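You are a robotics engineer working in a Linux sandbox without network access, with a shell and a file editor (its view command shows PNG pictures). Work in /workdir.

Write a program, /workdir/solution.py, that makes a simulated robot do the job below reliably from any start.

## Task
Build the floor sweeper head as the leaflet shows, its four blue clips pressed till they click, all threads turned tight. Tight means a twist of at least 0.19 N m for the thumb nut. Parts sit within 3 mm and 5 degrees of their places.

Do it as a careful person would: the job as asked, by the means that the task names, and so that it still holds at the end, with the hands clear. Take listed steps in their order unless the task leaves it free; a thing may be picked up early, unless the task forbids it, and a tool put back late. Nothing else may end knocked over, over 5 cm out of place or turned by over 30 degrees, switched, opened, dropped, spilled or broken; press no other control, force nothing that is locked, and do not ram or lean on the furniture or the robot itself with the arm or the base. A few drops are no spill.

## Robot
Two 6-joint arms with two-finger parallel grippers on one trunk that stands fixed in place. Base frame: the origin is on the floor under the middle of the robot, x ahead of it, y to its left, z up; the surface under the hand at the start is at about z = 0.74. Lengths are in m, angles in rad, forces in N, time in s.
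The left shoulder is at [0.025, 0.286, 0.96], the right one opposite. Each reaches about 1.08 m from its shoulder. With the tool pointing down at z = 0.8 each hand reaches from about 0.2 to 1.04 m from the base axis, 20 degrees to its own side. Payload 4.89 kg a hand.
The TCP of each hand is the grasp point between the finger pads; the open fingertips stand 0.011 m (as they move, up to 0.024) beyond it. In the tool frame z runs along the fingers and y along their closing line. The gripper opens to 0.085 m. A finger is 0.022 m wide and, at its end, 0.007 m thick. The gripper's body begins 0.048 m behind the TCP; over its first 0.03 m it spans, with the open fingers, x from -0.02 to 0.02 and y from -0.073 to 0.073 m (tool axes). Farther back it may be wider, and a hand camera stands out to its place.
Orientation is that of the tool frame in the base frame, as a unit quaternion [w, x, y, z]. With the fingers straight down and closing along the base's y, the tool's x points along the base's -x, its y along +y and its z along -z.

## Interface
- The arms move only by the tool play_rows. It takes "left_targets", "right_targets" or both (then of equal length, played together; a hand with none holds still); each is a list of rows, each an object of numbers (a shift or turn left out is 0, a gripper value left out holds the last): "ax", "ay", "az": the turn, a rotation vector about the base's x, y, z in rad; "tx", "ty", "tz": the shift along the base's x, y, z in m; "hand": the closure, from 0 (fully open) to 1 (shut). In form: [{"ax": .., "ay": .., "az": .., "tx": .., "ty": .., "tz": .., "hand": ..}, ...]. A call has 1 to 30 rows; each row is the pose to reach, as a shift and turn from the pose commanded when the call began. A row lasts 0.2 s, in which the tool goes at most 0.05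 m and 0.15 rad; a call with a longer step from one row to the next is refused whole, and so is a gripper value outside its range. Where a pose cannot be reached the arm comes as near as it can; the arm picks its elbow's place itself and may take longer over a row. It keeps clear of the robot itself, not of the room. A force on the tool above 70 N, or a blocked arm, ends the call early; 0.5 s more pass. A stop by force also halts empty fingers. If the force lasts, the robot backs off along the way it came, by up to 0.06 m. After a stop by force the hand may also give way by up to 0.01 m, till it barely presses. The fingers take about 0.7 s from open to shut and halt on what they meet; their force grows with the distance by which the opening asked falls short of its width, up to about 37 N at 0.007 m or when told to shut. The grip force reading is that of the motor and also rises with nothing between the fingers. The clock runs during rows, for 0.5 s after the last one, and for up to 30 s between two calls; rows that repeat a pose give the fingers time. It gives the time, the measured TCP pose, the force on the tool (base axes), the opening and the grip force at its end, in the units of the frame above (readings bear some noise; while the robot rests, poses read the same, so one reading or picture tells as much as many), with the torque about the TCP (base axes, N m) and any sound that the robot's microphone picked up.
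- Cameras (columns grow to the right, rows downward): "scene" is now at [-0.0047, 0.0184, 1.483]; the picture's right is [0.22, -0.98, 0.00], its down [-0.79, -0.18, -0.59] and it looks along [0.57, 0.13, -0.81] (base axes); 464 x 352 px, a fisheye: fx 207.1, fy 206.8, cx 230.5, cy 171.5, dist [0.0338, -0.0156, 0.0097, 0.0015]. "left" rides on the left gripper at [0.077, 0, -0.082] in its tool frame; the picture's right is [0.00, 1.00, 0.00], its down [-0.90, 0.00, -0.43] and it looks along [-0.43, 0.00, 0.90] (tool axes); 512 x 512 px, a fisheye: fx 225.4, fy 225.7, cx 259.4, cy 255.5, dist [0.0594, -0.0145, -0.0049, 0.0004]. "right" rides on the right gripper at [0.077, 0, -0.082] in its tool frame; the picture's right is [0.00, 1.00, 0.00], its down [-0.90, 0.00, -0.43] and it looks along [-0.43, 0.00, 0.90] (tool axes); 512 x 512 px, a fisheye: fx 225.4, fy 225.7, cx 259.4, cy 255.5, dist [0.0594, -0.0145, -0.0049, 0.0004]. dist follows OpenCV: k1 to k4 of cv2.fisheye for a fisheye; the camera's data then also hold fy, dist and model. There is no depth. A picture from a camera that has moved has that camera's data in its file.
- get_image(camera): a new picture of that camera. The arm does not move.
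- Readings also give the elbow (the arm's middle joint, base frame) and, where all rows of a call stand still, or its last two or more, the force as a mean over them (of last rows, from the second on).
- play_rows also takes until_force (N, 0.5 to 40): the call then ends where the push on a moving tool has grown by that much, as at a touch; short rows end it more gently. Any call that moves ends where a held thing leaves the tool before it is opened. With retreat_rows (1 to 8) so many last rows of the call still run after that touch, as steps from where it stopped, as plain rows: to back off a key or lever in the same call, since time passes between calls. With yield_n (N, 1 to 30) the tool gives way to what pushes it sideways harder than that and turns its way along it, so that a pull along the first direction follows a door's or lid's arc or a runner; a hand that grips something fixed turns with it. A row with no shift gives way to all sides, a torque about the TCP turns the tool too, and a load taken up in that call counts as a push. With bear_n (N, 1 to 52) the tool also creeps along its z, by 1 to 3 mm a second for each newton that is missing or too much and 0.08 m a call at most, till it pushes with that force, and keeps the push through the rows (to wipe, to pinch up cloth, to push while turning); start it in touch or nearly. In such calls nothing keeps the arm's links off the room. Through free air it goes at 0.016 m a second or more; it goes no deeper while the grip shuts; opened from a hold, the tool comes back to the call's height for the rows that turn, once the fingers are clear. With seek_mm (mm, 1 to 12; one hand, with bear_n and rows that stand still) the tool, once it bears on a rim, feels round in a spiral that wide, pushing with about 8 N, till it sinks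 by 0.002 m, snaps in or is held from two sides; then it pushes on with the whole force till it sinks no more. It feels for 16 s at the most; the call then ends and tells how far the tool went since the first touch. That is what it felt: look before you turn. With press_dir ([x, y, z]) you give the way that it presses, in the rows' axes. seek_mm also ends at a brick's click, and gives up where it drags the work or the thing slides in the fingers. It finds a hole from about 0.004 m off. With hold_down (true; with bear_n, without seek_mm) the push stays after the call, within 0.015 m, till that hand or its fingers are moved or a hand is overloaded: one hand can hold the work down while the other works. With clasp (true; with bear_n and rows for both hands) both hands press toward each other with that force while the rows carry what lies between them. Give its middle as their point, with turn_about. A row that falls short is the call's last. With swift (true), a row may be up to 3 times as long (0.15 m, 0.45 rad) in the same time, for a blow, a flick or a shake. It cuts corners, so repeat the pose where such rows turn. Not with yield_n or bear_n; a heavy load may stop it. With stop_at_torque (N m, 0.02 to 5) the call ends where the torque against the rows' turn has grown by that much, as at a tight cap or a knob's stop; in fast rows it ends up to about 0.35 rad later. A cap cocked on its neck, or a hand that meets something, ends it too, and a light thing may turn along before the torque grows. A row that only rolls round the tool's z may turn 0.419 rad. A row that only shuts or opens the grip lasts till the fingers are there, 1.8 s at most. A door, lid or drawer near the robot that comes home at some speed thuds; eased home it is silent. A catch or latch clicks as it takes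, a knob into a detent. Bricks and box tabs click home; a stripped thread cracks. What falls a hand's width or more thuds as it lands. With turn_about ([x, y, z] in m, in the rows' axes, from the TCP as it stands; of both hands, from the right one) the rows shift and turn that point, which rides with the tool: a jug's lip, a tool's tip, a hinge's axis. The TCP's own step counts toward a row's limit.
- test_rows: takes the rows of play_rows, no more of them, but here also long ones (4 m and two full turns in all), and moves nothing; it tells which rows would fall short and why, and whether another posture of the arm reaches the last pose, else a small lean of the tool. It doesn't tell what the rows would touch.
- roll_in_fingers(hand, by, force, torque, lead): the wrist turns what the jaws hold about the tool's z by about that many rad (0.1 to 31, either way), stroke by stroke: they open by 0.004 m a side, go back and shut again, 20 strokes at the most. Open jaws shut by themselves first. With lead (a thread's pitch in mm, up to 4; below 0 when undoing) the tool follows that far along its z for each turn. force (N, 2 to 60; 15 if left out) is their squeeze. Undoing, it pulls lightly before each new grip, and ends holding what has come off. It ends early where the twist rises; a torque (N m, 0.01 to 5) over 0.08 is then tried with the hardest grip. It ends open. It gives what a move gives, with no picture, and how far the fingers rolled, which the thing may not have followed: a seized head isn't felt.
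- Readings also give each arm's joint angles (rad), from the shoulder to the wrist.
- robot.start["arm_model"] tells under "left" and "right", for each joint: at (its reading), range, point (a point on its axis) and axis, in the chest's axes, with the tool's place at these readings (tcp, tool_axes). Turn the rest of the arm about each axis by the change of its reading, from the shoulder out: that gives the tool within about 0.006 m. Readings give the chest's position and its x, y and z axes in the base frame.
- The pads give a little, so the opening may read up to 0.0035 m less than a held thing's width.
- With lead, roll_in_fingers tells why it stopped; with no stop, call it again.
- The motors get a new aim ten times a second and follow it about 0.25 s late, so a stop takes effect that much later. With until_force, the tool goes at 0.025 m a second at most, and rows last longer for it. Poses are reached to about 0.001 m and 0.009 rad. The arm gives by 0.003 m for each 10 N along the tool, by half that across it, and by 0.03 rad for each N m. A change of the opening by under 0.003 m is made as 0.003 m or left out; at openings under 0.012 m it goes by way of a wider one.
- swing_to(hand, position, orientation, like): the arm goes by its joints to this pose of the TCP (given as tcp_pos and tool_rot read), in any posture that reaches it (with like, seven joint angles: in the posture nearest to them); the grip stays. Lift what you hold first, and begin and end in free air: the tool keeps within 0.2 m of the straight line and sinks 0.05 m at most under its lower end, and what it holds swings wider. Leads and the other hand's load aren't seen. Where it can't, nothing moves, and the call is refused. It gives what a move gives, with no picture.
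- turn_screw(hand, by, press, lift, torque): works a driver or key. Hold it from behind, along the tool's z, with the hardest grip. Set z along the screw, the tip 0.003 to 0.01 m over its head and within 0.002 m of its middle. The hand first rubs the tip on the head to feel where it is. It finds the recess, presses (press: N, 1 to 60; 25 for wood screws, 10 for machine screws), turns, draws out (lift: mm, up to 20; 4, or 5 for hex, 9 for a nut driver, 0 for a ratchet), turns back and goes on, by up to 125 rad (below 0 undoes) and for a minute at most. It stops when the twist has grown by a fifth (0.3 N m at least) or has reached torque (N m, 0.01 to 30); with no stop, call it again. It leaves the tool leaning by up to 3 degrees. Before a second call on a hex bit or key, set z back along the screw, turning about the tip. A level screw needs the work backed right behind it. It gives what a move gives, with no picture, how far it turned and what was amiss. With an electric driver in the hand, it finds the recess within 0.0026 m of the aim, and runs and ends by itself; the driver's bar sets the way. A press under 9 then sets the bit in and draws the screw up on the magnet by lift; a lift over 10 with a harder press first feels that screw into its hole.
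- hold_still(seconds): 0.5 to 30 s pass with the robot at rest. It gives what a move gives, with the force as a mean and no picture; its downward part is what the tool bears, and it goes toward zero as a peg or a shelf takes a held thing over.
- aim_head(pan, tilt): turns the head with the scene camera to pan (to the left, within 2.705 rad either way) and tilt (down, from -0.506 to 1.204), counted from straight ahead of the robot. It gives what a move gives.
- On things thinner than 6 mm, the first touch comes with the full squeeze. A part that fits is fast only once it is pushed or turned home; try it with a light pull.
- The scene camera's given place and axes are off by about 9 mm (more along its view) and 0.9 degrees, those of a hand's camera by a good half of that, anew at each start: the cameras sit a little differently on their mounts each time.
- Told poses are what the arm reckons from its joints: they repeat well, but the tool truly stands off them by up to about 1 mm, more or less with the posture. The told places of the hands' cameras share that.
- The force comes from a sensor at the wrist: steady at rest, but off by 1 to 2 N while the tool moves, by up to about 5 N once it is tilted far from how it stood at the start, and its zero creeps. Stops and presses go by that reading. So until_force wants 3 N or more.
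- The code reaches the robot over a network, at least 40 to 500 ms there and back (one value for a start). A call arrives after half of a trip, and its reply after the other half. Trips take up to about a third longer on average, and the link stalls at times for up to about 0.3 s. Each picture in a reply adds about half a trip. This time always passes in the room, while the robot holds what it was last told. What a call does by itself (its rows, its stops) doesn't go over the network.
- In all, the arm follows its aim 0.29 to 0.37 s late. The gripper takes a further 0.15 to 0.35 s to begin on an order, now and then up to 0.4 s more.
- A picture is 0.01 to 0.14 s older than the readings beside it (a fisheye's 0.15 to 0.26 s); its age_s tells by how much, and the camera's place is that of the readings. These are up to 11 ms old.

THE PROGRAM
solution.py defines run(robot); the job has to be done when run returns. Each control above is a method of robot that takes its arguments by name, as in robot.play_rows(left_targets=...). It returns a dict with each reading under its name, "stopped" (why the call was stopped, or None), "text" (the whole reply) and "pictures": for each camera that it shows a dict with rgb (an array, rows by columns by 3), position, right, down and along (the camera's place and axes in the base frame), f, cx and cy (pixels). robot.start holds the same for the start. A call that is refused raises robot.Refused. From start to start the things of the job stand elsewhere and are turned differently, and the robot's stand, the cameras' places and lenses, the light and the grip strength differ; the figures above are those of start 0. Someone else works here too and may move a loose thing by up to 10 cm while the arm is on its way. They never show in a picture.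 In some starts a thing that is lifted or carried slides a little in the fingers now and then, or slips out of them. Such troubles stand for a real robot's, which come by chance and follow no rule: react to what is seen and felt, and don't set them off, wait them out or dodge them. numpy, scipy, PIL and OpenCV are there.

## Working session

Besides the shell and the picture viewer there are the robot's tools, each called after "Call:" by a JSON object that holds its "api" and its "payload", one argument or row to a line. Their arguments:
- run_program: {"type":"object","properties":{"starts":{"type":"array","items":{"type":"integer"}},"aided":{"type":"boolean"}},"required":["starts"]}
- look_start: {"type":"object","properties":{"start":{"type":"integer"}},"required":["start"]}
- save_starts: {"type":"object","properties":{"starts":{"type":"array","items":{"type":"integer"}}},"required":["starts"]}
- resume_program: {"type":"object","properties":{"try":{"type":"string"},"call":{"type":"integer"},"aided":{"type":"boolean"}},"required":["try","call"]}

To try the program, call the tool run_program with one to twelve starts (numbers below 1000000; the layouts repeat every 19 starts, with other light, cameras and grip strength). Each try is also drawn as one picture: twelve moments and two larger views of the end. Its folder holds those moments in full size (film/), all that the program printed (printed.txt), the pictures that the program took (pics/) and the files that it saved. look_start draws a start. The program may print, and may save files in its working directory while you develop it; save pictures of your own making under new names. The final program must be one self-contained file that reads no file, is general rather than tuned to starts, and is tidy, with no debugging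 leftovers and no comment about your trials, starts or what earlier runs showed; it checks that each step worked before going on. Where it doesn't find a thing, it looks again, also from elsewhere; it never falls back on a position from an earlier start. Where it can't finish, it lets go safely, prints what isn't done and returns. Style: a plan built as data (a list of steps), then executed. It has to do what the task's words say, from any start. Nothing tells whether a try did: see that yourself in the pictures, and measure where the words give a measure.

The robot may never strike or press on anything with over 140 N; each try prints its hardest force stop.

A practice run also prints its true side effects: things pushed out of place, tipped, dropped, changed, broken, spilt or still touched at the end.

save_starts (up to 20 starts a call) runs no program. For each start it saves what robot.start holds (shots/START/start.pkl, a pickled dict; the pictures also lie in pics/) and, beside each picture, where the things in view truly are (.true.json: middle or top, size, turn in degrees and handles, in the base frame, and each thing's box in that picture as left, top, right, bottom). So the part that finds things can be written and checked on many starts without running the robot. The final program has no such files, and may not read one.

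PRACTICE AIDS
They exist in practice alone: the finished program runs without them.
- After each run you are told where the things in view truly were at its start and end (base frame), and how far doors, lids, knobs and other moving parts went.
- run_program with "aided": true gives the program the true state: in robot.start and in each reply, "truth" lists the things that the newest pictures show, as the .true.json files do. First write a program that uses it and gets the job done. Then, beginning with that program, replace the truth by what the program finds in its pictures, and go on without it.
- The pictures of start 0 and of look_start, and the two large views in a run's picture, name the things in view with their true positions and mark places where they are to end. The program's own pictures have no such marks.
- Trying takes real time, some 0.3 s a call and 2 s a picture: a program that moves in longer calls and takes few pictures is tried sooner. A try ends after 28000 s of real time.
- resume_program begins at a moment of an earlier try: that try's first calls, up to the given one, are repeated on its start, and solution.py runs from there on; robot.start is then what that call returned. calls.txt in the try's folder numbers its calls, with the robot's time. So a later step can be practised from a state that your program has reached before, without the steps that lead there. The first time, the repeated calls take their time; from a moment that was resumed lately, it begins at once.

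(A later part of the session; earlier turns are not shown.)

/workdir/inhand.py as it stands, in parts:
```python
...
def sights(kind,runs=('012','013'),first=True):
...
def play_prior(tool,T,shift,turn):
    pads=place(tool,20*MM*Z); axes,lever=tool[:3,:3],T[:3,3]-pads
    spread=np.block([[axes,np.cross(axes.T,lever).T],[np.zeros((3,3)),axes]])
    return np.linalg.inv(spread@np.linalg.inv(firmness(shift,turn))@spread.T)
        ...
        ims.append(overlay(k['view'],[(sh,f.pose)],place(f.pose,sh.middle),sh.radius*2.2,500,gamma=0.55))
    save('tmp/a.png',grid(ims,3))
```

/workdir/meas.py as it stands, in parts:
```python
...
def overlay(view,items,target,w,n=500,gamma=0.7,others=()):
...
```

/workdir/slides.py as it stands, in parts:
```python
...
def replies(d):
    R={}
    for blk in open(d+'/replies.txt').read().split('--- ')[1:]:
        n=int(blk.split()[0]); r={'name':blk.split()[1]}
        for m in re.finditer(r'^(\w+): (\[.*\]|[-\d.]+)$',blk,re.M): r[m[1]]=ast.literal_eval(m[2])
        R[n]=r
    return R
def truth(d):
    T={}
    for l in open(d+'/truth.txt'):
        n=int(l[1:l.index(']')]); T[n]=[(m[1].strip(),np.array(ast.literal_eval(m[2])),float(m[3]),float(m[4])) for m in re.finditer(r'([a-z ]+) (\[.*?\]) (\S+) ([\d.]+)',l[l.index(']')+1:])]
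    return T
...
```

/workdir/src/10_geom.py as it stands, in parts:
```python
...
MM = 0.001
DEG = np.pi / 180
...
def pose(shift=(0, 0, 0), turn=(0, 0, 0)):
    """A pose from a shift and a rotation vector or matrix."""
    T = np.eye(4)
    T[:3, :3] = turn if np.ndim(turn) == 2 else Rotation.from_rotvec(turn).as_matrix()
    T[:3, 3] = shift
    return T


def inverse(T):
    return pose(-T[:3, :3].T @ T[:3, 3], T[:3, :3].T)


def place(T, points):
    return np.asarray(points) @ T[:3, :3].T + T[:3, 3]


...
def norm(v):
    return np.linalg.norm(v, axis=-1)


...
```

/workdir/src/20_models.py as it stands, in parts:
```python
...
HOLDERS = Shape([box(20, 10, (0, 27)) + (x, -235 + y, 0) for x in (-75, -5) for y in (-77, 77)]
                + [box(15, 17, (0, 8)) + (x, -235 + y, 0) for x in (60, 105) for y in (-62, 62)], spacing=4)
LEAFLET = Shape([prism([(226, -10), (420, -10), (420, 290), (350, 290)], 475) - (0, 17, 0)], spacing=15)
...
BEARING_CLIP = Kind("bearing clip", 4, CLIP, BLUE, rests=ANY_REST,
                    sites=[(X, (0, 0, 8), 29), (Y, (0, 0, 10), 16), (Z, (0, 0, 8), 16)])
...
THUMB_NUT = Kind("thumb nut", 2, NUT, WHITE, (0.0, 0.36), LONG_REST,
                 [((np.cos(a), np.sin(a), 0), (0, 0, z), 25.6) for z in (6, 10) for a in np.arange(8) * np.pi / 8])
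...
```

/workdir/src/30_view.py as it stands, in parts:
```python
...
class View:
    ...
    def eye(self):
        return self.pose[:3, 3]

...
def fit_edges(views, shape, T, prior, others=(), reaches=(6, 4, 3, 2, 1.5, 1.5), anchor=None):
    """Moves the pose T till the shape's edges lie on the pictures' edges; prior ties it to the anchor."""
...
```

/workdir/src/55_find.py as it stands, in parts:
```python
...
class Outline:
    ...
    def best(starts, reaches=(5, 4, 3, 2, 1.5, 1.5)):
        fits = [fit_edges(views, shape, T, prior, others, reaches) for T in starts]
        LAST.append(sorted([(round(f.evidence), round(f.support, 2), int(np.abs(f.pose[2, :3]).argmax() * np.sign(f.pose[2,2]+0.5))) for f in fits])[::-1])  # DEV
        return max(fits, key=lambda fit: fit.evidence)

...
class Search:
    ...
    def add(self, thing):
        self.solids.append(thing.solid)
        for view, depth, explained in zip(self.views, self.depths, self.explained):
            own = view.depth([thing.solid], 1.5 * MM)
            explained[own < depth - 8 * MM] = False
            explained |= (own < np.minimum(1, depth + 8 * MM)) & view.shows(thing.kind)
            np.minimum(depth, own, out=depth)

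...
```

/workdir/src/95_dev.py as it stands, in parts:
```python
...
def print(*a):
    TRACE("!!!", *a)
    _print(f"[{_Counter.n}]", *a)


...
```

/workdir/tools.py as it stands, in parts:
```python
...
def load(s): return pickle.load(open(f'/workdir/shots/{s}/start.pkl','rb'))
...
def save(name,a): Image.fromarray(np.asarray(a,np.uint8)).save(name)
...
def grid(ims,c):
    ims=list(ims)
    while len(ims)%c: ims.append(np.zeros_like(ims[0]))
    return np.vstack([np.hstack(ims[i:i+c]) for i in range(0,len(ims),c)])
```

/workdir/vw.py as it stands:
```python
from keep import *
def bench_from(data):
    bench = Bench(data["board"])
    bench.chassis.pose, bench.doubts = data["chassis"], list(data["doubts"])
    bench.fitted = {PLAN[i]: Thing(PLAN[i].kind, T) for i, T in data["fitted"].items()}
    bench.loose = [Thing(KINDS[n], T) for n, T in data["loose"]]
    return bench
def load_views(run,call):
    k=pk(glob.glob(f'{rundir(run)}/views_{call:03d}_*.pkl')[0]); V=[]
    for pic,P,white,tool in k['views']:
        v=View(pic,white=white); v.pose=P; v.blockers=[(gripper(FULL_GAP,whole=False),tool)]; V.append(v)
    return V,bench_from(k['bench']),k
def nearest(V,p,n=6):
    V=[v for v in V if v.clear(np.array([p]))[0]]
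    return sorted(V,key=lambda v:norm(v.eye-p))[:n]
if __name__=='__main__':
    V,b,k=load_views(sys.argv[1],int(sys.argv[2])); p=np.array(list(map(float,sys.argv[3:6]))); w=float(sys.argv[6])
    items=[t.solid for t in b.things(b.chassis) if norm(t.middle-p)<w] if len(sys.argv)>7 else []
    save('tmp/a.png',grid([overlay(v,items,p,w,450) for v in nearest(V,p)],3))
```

```bash
cd /workdir && cat > tmp/t5.py <<'EOF'
from inhand import *
def two(k,T):
    sh=k['kind'].shape; sx=0.5 if sh.radius<0.05 else 1.0
    a=fit_edges([k['view']],sh,T,play_prior(k['tool'],T,np.array([sx,0.3,3])*MM,np.array([0.3,0.6,0.3])*DEG),(),(8,5,3,2,1.5,1.5))
    b=fit_edges([k['view']],sh,T,play_prior(k['tool'],T,np.array([4,0.3,4])*MM,np.array([0.3,5,0.3])*DEG),(),(16,11,8,5,3,2,1.5,1.5))
    return a,b
for kind in sys.argv[1:]:
    K=[k for k in sights(kind) if k['true'] and 'aside' not in k['move'] and 'handover' not in k['move']]
    sh=K[0]['kind'].shape; print(kind,len(K))
    for name,step in (('none',(0,0,0,0)),('z4',(0,4,0,0)),('z7',(0,7,0,0)),('x4',(4,0,0,0)),('x-4',(-4,0,0,0)),('p6',(0,0,6,0)),('p-6',(0,0,-6,0))):
        R=[];E=[]
        for k in K[:24]:
            tool=k['tool']; P=tool@pose(20*MM*Z)
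            T=P@pose((-step[0]*MM,0,-step[1]*MM),Y*step[2]*DEG)@inverse(P)@k['start']
            a,b=two(k,T); r=b.support*b.count/(a.support*a.count+1e-9); R.append(r)
            err=lambda f:norm(place(f.pose,sh.corners)-place(k['start'],sh.corners)).max()*1000
            E.append((err(a),err(b),err(b if r>1.5 else a)))
        print(f'  {name:5s} ratio',np.percentile(R,[10,50,90,100]).round(2),'err tight/loose/chosen median',np.median(E,0).round(1),'max',np.max(E,0).round(1))
EOF
./py tmp/t5.py block clip nut "brush roller" > tmp/o1.txt & ./py tmp/t5.py comb box hood bracket > tmp/o2.txt; wait; cat tmp/o1.txt tmp/o2.txt | sed 's/err tight\/loose\/chosen median/med/'
```

```text
block 48
  none  ratio [1.01 1.12 1.26 1.36] med [0.8 2.3 0.8] max [ 1.4 11.1  1.4]
  z4    ratio [0.92 1.16 1.29 1.9 ] med [0.9 2.2 0.9] max [ 6.5 11.6  6.5]
  z7    ratio [1.2  1.29 1.98 3.29] med [6.7 2.6 1.8] max [11.8 17.1 11.9]
  x4    ratio [1.02 1.16 1.72 2.83] med [4.8 3.1 4.9] max [ 7.2 12.5  7.2]
  x-4   ratio [0.86 1.67 2.37 3.81] med [4.3 3.1 3.2] max [ 6.7 13.9 13.9]
  p6    ratio [1.33 1.66 2.13 2.75] med [2.2 2.4 2.2] max [3.3 4.7 4.7]
  p-6   ratio [1.19 1.38 1.65 1.76] med [2.8 2.6 2.9] max [ 4.1 11.2 10.4]
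clip 47
  none  ratio [0.4  0.7  1.03 1.26] med [0.6 7.6 0.6] max [ 2.4 13.1  2.4]
  z4    ratio [0.54 0.74 1.08 1.24] med [0.7 8.1 0.7] max [ 2.6 16.   2.6]
  z7    ratio [0.55 1.03 2.86 4.51] med [1.2 9.9 1.2] max [11.  16.3 15.3]
  x4    ratio [0.51 0.68 1.22 1.35] med [5.6 3.7 5.6] max [ 7.5 12.   7.5]
  x-4   ratio [0.8  1.14 1.53 3.  ] med [5.7 9.2 5.7] max [ 6.7 19.3 10.3]
  p6    ratio [0.47 0.79 1.13 1.23] med [1.7 6.1 1.7] max [ 4.7 12.3  4.7]
  p-6   ratio [0.58 0.76 0.99 1.34] med [1.8 8.1 1.8] max [ 3.6 14.6  3.6]
nut 19
  none  ratio [0.49 0.57 1.02 1.24] med [0.9 2.7 0.9] max [ 3.9 15.8  3.9]
  z4    ratio [0.44 0.52 0.79 1.37] med [1.  8.8 1. ] max [ 4.1 17.8  4.1]
  z7    ratio [0.47 1.04 1.69 4.16] med [1.9 2.8 1.3] max [ 6.8 21.7 21.7]
  x4    ratio [0.75 1.08 1.69 1.92] med [5.1 2.  4.8] max [ 5.8 12.3  5.8]
  x-4   ratio [0.8  1.1  1.95 4.29] med [4.9 7.5 5.4] max [ 6.5 17.9 17.9]
  p6    ratio [0.34 0.96 1.26 1.31] med [2.4 2.2 2.4] max [ 5.4 15.6  5.4]
  p-6   ratio [0.58 0.73 1.57 1.67] med [2.6 6.2 2.6] max [ 5.5 12.7  9.4]
brush roller 24
  none  ratio [0.98 1.   1.06 1.11] med [1.1 1.4 1.1] max [1.8 4.1 1.8]
  z4    ratio [0.98 1.   1.03 1.05] med [1.1 1.5 1.1] max [2.  6.4 2. ]
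  z7    ratio [0.99 1.   1.06 1.12] med [1.2 1.6 1.2] max [4.  6.8 4. ]
  x4    ratio [0.96 1.19 1.36 1.46] med [3.4 1.6 3.4] max [ 4.7 19.7  4.7]
  x-4   ratio [0.96 1.15 1.29 1.33] med [3.9 1.9 3.9] max [5.6 7.5 5.6]
  p6    ratio [1.34 1.64 2.32 2.8 ] med [11.9  1.3  1.7] max [14.8 21.1 14.3]
  p-6   ratio [1.42 1.96 2.6  3.03] med [12.1  1.5  1.6] max [14.1  8.6 13.6]
comb 20
  none  ratio [0.8  1.   1.05 1.07] med [0.9 3.2 0.9] max [ 2.4 11.1  2.4]
  z4    ratio [0.87 1.   1.07 1.36] med [1.6 5.5 1.6] max [ 8.3 15.9  8.3]
  z7    ratio [0.95 1.11 1.19 1.45] med [5.6 8.1 5.6] max [ 8.9 16.8  8.9]
  x4    ratio [0.86 1.04 1.15 1.23] med [4.6 2.5 4.6] max [ 6.2 11.8  6.2]
  x-4   ratio [0.9  1.01 1.13 1.14] med [4.1 4.2 4.1] max [ 4.9 15.5  4.9]
  p6    ratio [0.92 1.03 1.24 1.34] med [8.7 4.9 8.7] max [13.  15.9 13. ]
  p-6   ratio [0.96 1.12 1.34 1.53] med [8.3 4.7 8.2] max [10.9 10.6 10.9]
box 22
  none  ratio [1.   1.   1.01 1.01] med [0.9 0.9 0.9] max [1.5 1.7 1.5]
  z4    ratio [1.   1.   1.01 1.01] med [1. 1. 1.] max [1.8 6.2 1.8]
  z7    ratio [0.84 1.01 1.06 2.03] med [1.1 1.2 1.1] max [10.1 11.9  8.6]
  x4    ratio [0.99 1.18 1.25 1.33] med [2.9 1.1 2.9] max [ 4.1 15.3  4.1]
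  x-4   ratio [0.85 1.13 1.19 1.2 ] med [4.4 1.2 4.4] max [ 5.9 13.1  5.9]
  p6    ratio [1.03 1.28 1.41 1.73] med [7.7 1.1 7.6] max [8.7 7.6 8.7]
  p-6   ratio [1.15 1.44 1.67 1.9 ] med [8.8 1.2 8.3] max [10.2 11.4 10.2]
hood 11
  none  ratio [1. 1. 1. 1.] med [1.3 1.3 1.3] max [2.2 2.4 2.2]
  z4    ratio [1. 1. 1. 1.] med [1.3 1.3 1.3] max [5.  5.1 5. ]
  z7    ratio [1.   1.   1.73 2.25] med [2.5 1.4 2. ] max [6.6 6.9 6.6]
  x4    ratio [1.   1.01 1.75 1.83] med [2.  1.3 1.3] max [4.7 2.4 2.4]
  x-4   ratio [1.   1.   1.63 1.76] med [1.4 1.3 1.3] max [4.  2.5 2.2]
  p6    ratio [1.75 1.9  2.2  2.34] med [11.3  1.3  1.3] max [13.4  5.1  5.1]
  p-6   ratio [1.95 2.15 2.39 2.51] med [11.6  1.3  1.3] max [13.4  2.3  2.3]
bracket 11
  none  ratio [0.95 1.04 1.06 1.12] med [1.7 2.4 1.7] max [2.1 6.  2.1]
  z4    ratio [1.02 1.04 1.07 1.1 ] med [1.8 2.7 1.8] max [2.3 4.2 2.3]
  z7    ratio [1.03 1.97 2.21 2.52] med [3.7 2.7 2.3] max [5.  4.4 4.4]
  x4    ratio [1.06 1.14 1.93 2.03] med [1.8 2.6 1.8] max [3.9 6.  4. ]
  x-4   ratio [0.91 1.59 2.56 2.83] med [3.6 2.5 2.5] max [6.6 9.7 9.7]
  p6    ratio [1.46 1.82 1.97 2.17] med [8.3 2.4 2.4] max [10.6  6.3  8. ]
  p-6   ratio [1.36 1.51 1.82 1.96] med [10.2  2.7  4.3] max [10.9  4.3 10.9]
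```

```bash
cd /workdir && cat > tmp/t5.py <<'EOF'
from inhand import *
def held_fit(view,sh,T,tool):
    long=sh.radius>0.05; pads=place(tool,20*MM*Z); best=[]
    for sink,pitch in itertools.product((0,3,6,9),(0,-4,4,-8,8) if long else (0,)):
        S=pose(pads-sink*MM*Z,tool[:3,1]*pitch*DEG)@pose(-pads)@T
        f=fit_edges([view],sh,S,play_prior(tool,S,np.array([1.0 if long else 0.5,0.3,2])*MM,np.array([0.3,1.0 if long else 0.4,0.3])*DEG),(),(4,3,2,1.5,1.5))
        best.append((f.support*f.count*(1-0.025*sink)*(0.8 if pitch else 1),f))
    return max(best,key=lambda b:b[0])[1]
for kind in sys.argv[1:]:
    K=[k for k in sights(kind) if k['true'] and 'aside' not in k['move'] and 'handover' not in k['move']]
    sh=K[0]['kind'].shape; print(kind,len(K)); K=K[:48 if sh.radius<0.05 else 12]
    for name,step in (('none',(0,0,0,0)),('z4',(0,4,0,0)),('z8',(0,8,0,0)),('x3',(3,0,0,0)),('p6',(0,0,6,0)),('p-6',(0,0,-6,0))):
        E=[]
        for k in K:
            tool=k['tool']; P=tool@pose(20*MM*Z)
            T=P@pose((-step[0]*MM,0,-step[1]*MM),Y*step[2]*DEG)@inverse(P)@k['start']
            f=held_fit(k['view'],sh,T,tool)
            E.append(norm(place(f.pose,sh.corners)-place(k['start'],sh.corners)).max()*1000)
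        print(f'  {name:5s}',np.percentile(E,[50,90,100]).round(1),end='')
    print()
EOF
./py tmp/t5.py block clip nut "brush roller" > tmp/o1.txt & ./py tmp/t5.py comb box hood bracket > tmp/o2.txt; wait; cat tmp/o1.txt tmp/o2.txt
```

```text
block 48
  none  [0.8 1.4 1.7]  z4    [1.1 1.8 2.6]  z8    [0.9 2.  2.7]  x3    [4.  5.5 5.9]  p6    [ 2.2  8.9 10.4]  p-6   [2.6 5.8 6.7]
clip 47
  none  [0.7 1.6 2.3]  z4    [1.  1.9 2.7]  z8    [0.9 2.2 2.8]  x3    [3.9 4.8 6.1]  p6    [1.8 3.1 4.6]  p-6   [1.8 2.9 3.5]
nut 19
  none  [0.8 2.7 4.9]  z4    [1.1 3.  4.1]  z8    [1.2 3.1 4.6]  x3    [3.4 4.  4. ]  p6    [2.4 4.  5. ]  p-6   [2.5 4.  8. ]
brush roller 24
  none  [1.2 1.7 2.3]  z4    [1.5 2.3 2.5]  z8    [1.6 2.2 3.1]  x3    [2.9 3.5 3.7]  p6    [1.6 2.8 3. ]  p-6   [1.6 2.8 3. ]
comb 20
  none  [1.  6.1 7.9]  z4    [0.9 3.  3.7]  z8    [ 2.2 16.9 17.5]  x3    [ 3.6 10.7 11.5]  p6    [ 8.4 11.  11. ]  p-6   [ 7.9 13.  13.6]
box 22
  none  [0.9 1.3 1.4]  z4    [1.2 2.  2.9]  z8    [1.3 2.2 2.5]  x3    [2.9 3.4 3.8]  p6    [1.7 7.  7.1]  p-6   [1.3 1.8 2. ]
hood 11
  none  [1.3 2.  2.2]  z4    [1.3 2.  2.2]  z8    [1.3 2.  2.2]  x3    [1.7 3.  3.3]  p6    [1.4 2.2 2.4]  p-6   [1.5 1.9 2.3]
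bracket 11
  none  [1.9 2.6 2.7]  z4    [2.1 2.7 2.8]  z8    [2.2 2.8 3. ]  x3    [2.1 3.2 3.4]  p6    [2.7 3.7 4.2]  p-6   [2.7 3.7 4.2]
```

```bash
cd /workdir && ./py - <<'EOF'
from slides import *
d='runs/013_start38'; R=replies(d); T=truth(d)
for n in (286,287,288,289,290,297,298,299): print(n,R[n]['name'],{k[6:]:v for k,v in R[n].items() if k in('right_tcp_pos','right_force','right_finger_gap')})
for n in sorted(T):
    if 280<n<312: print(n,[(t[0][-4:],t[1],t[2],t[3]) for t in T[n] if 'clip' in t[0] and t[1][1]<-0.2])
d='runs/013_start42'; R=replies(d); T=truth(d)
for n in range(420,428): print(n,R[n]['name'],{k:v for k,v in R[n].items() if k in('right_tcp_pos','right_force','right_finger_gap')},[(t[1],t[3]) for t in T.get(n,[]) if 'nut' in t[0]])
ims=[]
V,b,k=load_views('013_start38',286); p=np.array([0.699,-0.272,0.757])
ims+=[overlay(v,[(HOLDERS,b.board)]+[t.solid for t in b.loose if t.kind is BEARING_CLIP],p,0.12,500) for v in V]
V,b,k=load_views('013_start42',420); p=min((t.middle for t in b.loose if t.kind is THUMB_NUT),key=lambda p:norm(p[:2]-V[1].eye[:2]))
ims+=[overlay(v,[t.solid for t in b.loose if t.kind is THUMB_NUT],p,0.07,500,gamma=0.5) for v in V]
V,b,k=load_views('013_start44',256); p=np.array([0.865,-0.276,0.75])
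ims+=[overlay(v,[(LEAFLET,b.board)],p,0.25,500) for v in V]
save('tmp/a.png',grid(ims,3))
EOF
```

```text
286 get_image {}
287 play_rows {'tcp_pos': [0.6988, -0.2718, 0.8692], 'force': [0.0, 0.2, -0.2], 'finger_gap': 0.0208}
288 play_rows {'tcp_pos': [0.699, -0.2717, 0.7886], 'force': [0.5, 0.5, 0.3], 'finger_gap': 0.0208}
289 play_rows {'tcp_pos': [0.6992, -0.2715, 0.7905], 'force': [-0.4, 0.5, 0.5], 'finger_gap': 0.0}
290 play_rows {'tcp_pos': [0.6992, -0.2715, 0.7908], 'force': [-0.3, 0.7, 0.6], 'finger_gap': 0.012}
297 play_rows {'tcp_pos': [0.6991, -0.2721, 0.8694], 'force': [-0.9, 0.1, -0.4], 'finger_gap': 0.0203}
298 play_rows {'tcp_pos': [0.6998, -0.272, 0.7885], 'force': [-0.2, 0.7, -0.2], 'finger_gap': 0.0203}
299 play_rows {'tcp_pos': [0.6996, -0.2718, 0.7902], 'force': [-0.5, 2.9, 3.4], 'finger_gap': 0.0}
284 [('clip', array([ 0.699, -0.272,  0.758]), -50.0, 0.0)]
286 [('clip', array([ 0.699, -0.272,  0.758]), -50.0, 0.0)]
293 [('clip', array([ 0.699, -0.272,  0.758]), -49.0, 0.0)]
295 [('clip', array([ 0.699, -0.272,  0.758]), -49.0, 0.0)]
304 [('clip', array([ 0.698, -0.272,  0.758]), -48.0, 0.0)]
306 [('clip', array([ 0.698, -0.272,  0.758]), -48.0, 0.0)]
308 [('clip', array([ 0.698, -0.272,  0.758]), -48.0, 0.0)]
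310 [('clip', array([ 0.698, -0.272,  0.758]), -48.0, 0.0)]
420 get_image {} [(array([ 0.599, -0.266,  0.757]), 0.0)]
421 play_rows {'right_tcp_pos': [0.5997, -0.2653, 0.896], 'right_force': [0.0, -0.4, 0.1], 'right_finger_gap': 0.036} []
422 play_rows {'right_tcp_pos': [0.5996, -0.2655, 0.7791], 'right_force': [-0.4, 0.0, 0.6], 'right_finger_gap': 0.036} []
423 play_rows {'right_tcp_pos': [0.5996, -0.2655, 0.7792], 'right_force': [-0.1, -0.3, 0.8], 'right_finger_gap': 0.024} []
424 play_rows {'right_tcp_pos': [0.6309, 0.2015, 0.8993], 'right_force': [-0.2, -0.3, 0.1], 'right_finger_gap': 0.024} []
425 get_image {} [(array([0.631, 0.202, 0.881]), 0.0)]
426 play_rows {'right_tcp_pos': [0.6312, 0.2005, 0.8597], 'right_force': [0.0, 0.0, 0.7], 'right_finger_gap': 0.024} []
427 get_image {} [(array([0.631, 0.201, 0.842]), 1.0)]
```

View /workdir/tmp/a.png

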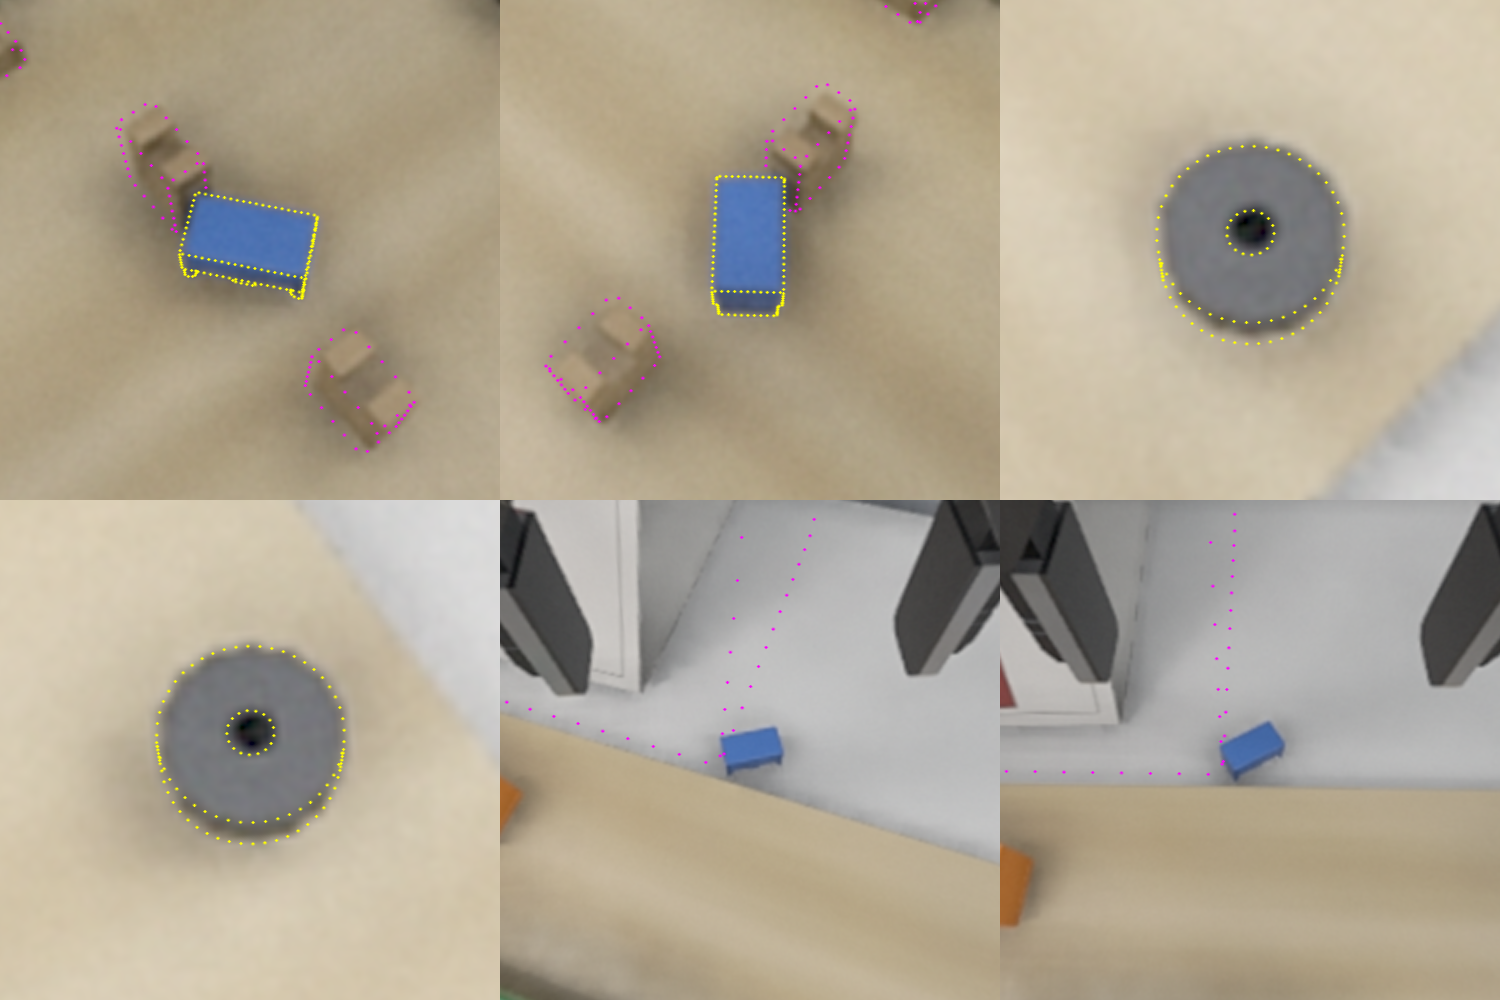

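```bash
cd /workdir && ./py - <<'EOF'
import glob,json,numpy as np,pickle
for s in sorted(glob.glob('shots/*'),key=lambda p:int(p.split('/')[1])):
    T={}
    for f in glob.glob(s+'/pics/*.true.json'):
        j=json.load(open(f)); j=j['things'] if isinstance(j,dict) else j
        for t in j: T[t['name']]=t
    if 'sweeper leaflet' in T and 'sweeper frame' in T:
        l=T['sweeper leaflet']; print(s,(np.array(l['centre'])-T['sweeper frame']['centre']).round(3),l['yaw'],l.get('size'))
seen=set()
for f in glob.glob('runs/01[23]*/truth.txt'):
    import re,ast
    txt=open(f).read(); a=re.search(r'sweeper leaflet (\[.*?\]) (\S+)',txt); b=re.search(r'sweeper frame (\[.*?\])',txt)
    if a and b: print(f[5:17],(np.array(ast.literal_eval(a[1]))-ast.literal_eval(b[1])).round(3),a[2])
for f in glob.glob('runs/013_start48/views*')[:400]:
    for t in pickle.load(open(f,'rb'))['truth']:
        if 'leaflet' in t['name'] or 'board' in t['name']: seen.add(str({k:v for k,v in t.items() if k not in('call','box')}))
print(list(seen)[:3])
EOF
```

```text
013_start38/ [ 0.34  -0.024  0.082] -90.0
012_start32/ [0.337 0.007 0.082] -88.0
013_start41/ [ 0.331 -0.03   0.082] -90.0
012_start23/ [ 0.336 -0.033  0.082] -88.0
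013_start43/ [ 0.334 -0.028  0.082] -86.0
012_start27/ [ 0.333 -0.017  0.082] -91.0
012_start28/ [ 0.341 -0.028  0.082] -90.0
013_start42/ [ 0.335 -0.032  0.082] -88.0
013_start48/ [ 0.334 -0.058  0.082] -90.0
013_start40/ [0.341 0.014 0.082] -89.0
013_start45/ [ 0.336 -0.004  0.082] -89.0
013_start44/ [0.341 0.014 0.082] -88.0
["{'name': 'sweeper leaflet', 'centre': [1.015, 0.037, 0.873], 'size': [0.42, 0.193, 0.265], 'yaw': -90.0, 'tilt': 0, 'foot_top_z': [0.74, 1.005]}", "{'name': 'sweeper kit board', 'centre': [0.731, 0.094, 0.757], 'size': [0.88, 0.33, 0.034], 'yaw': -90.0, 'tilt': 0, 'foot_top_z': [0.74, 0.774]}"]
```

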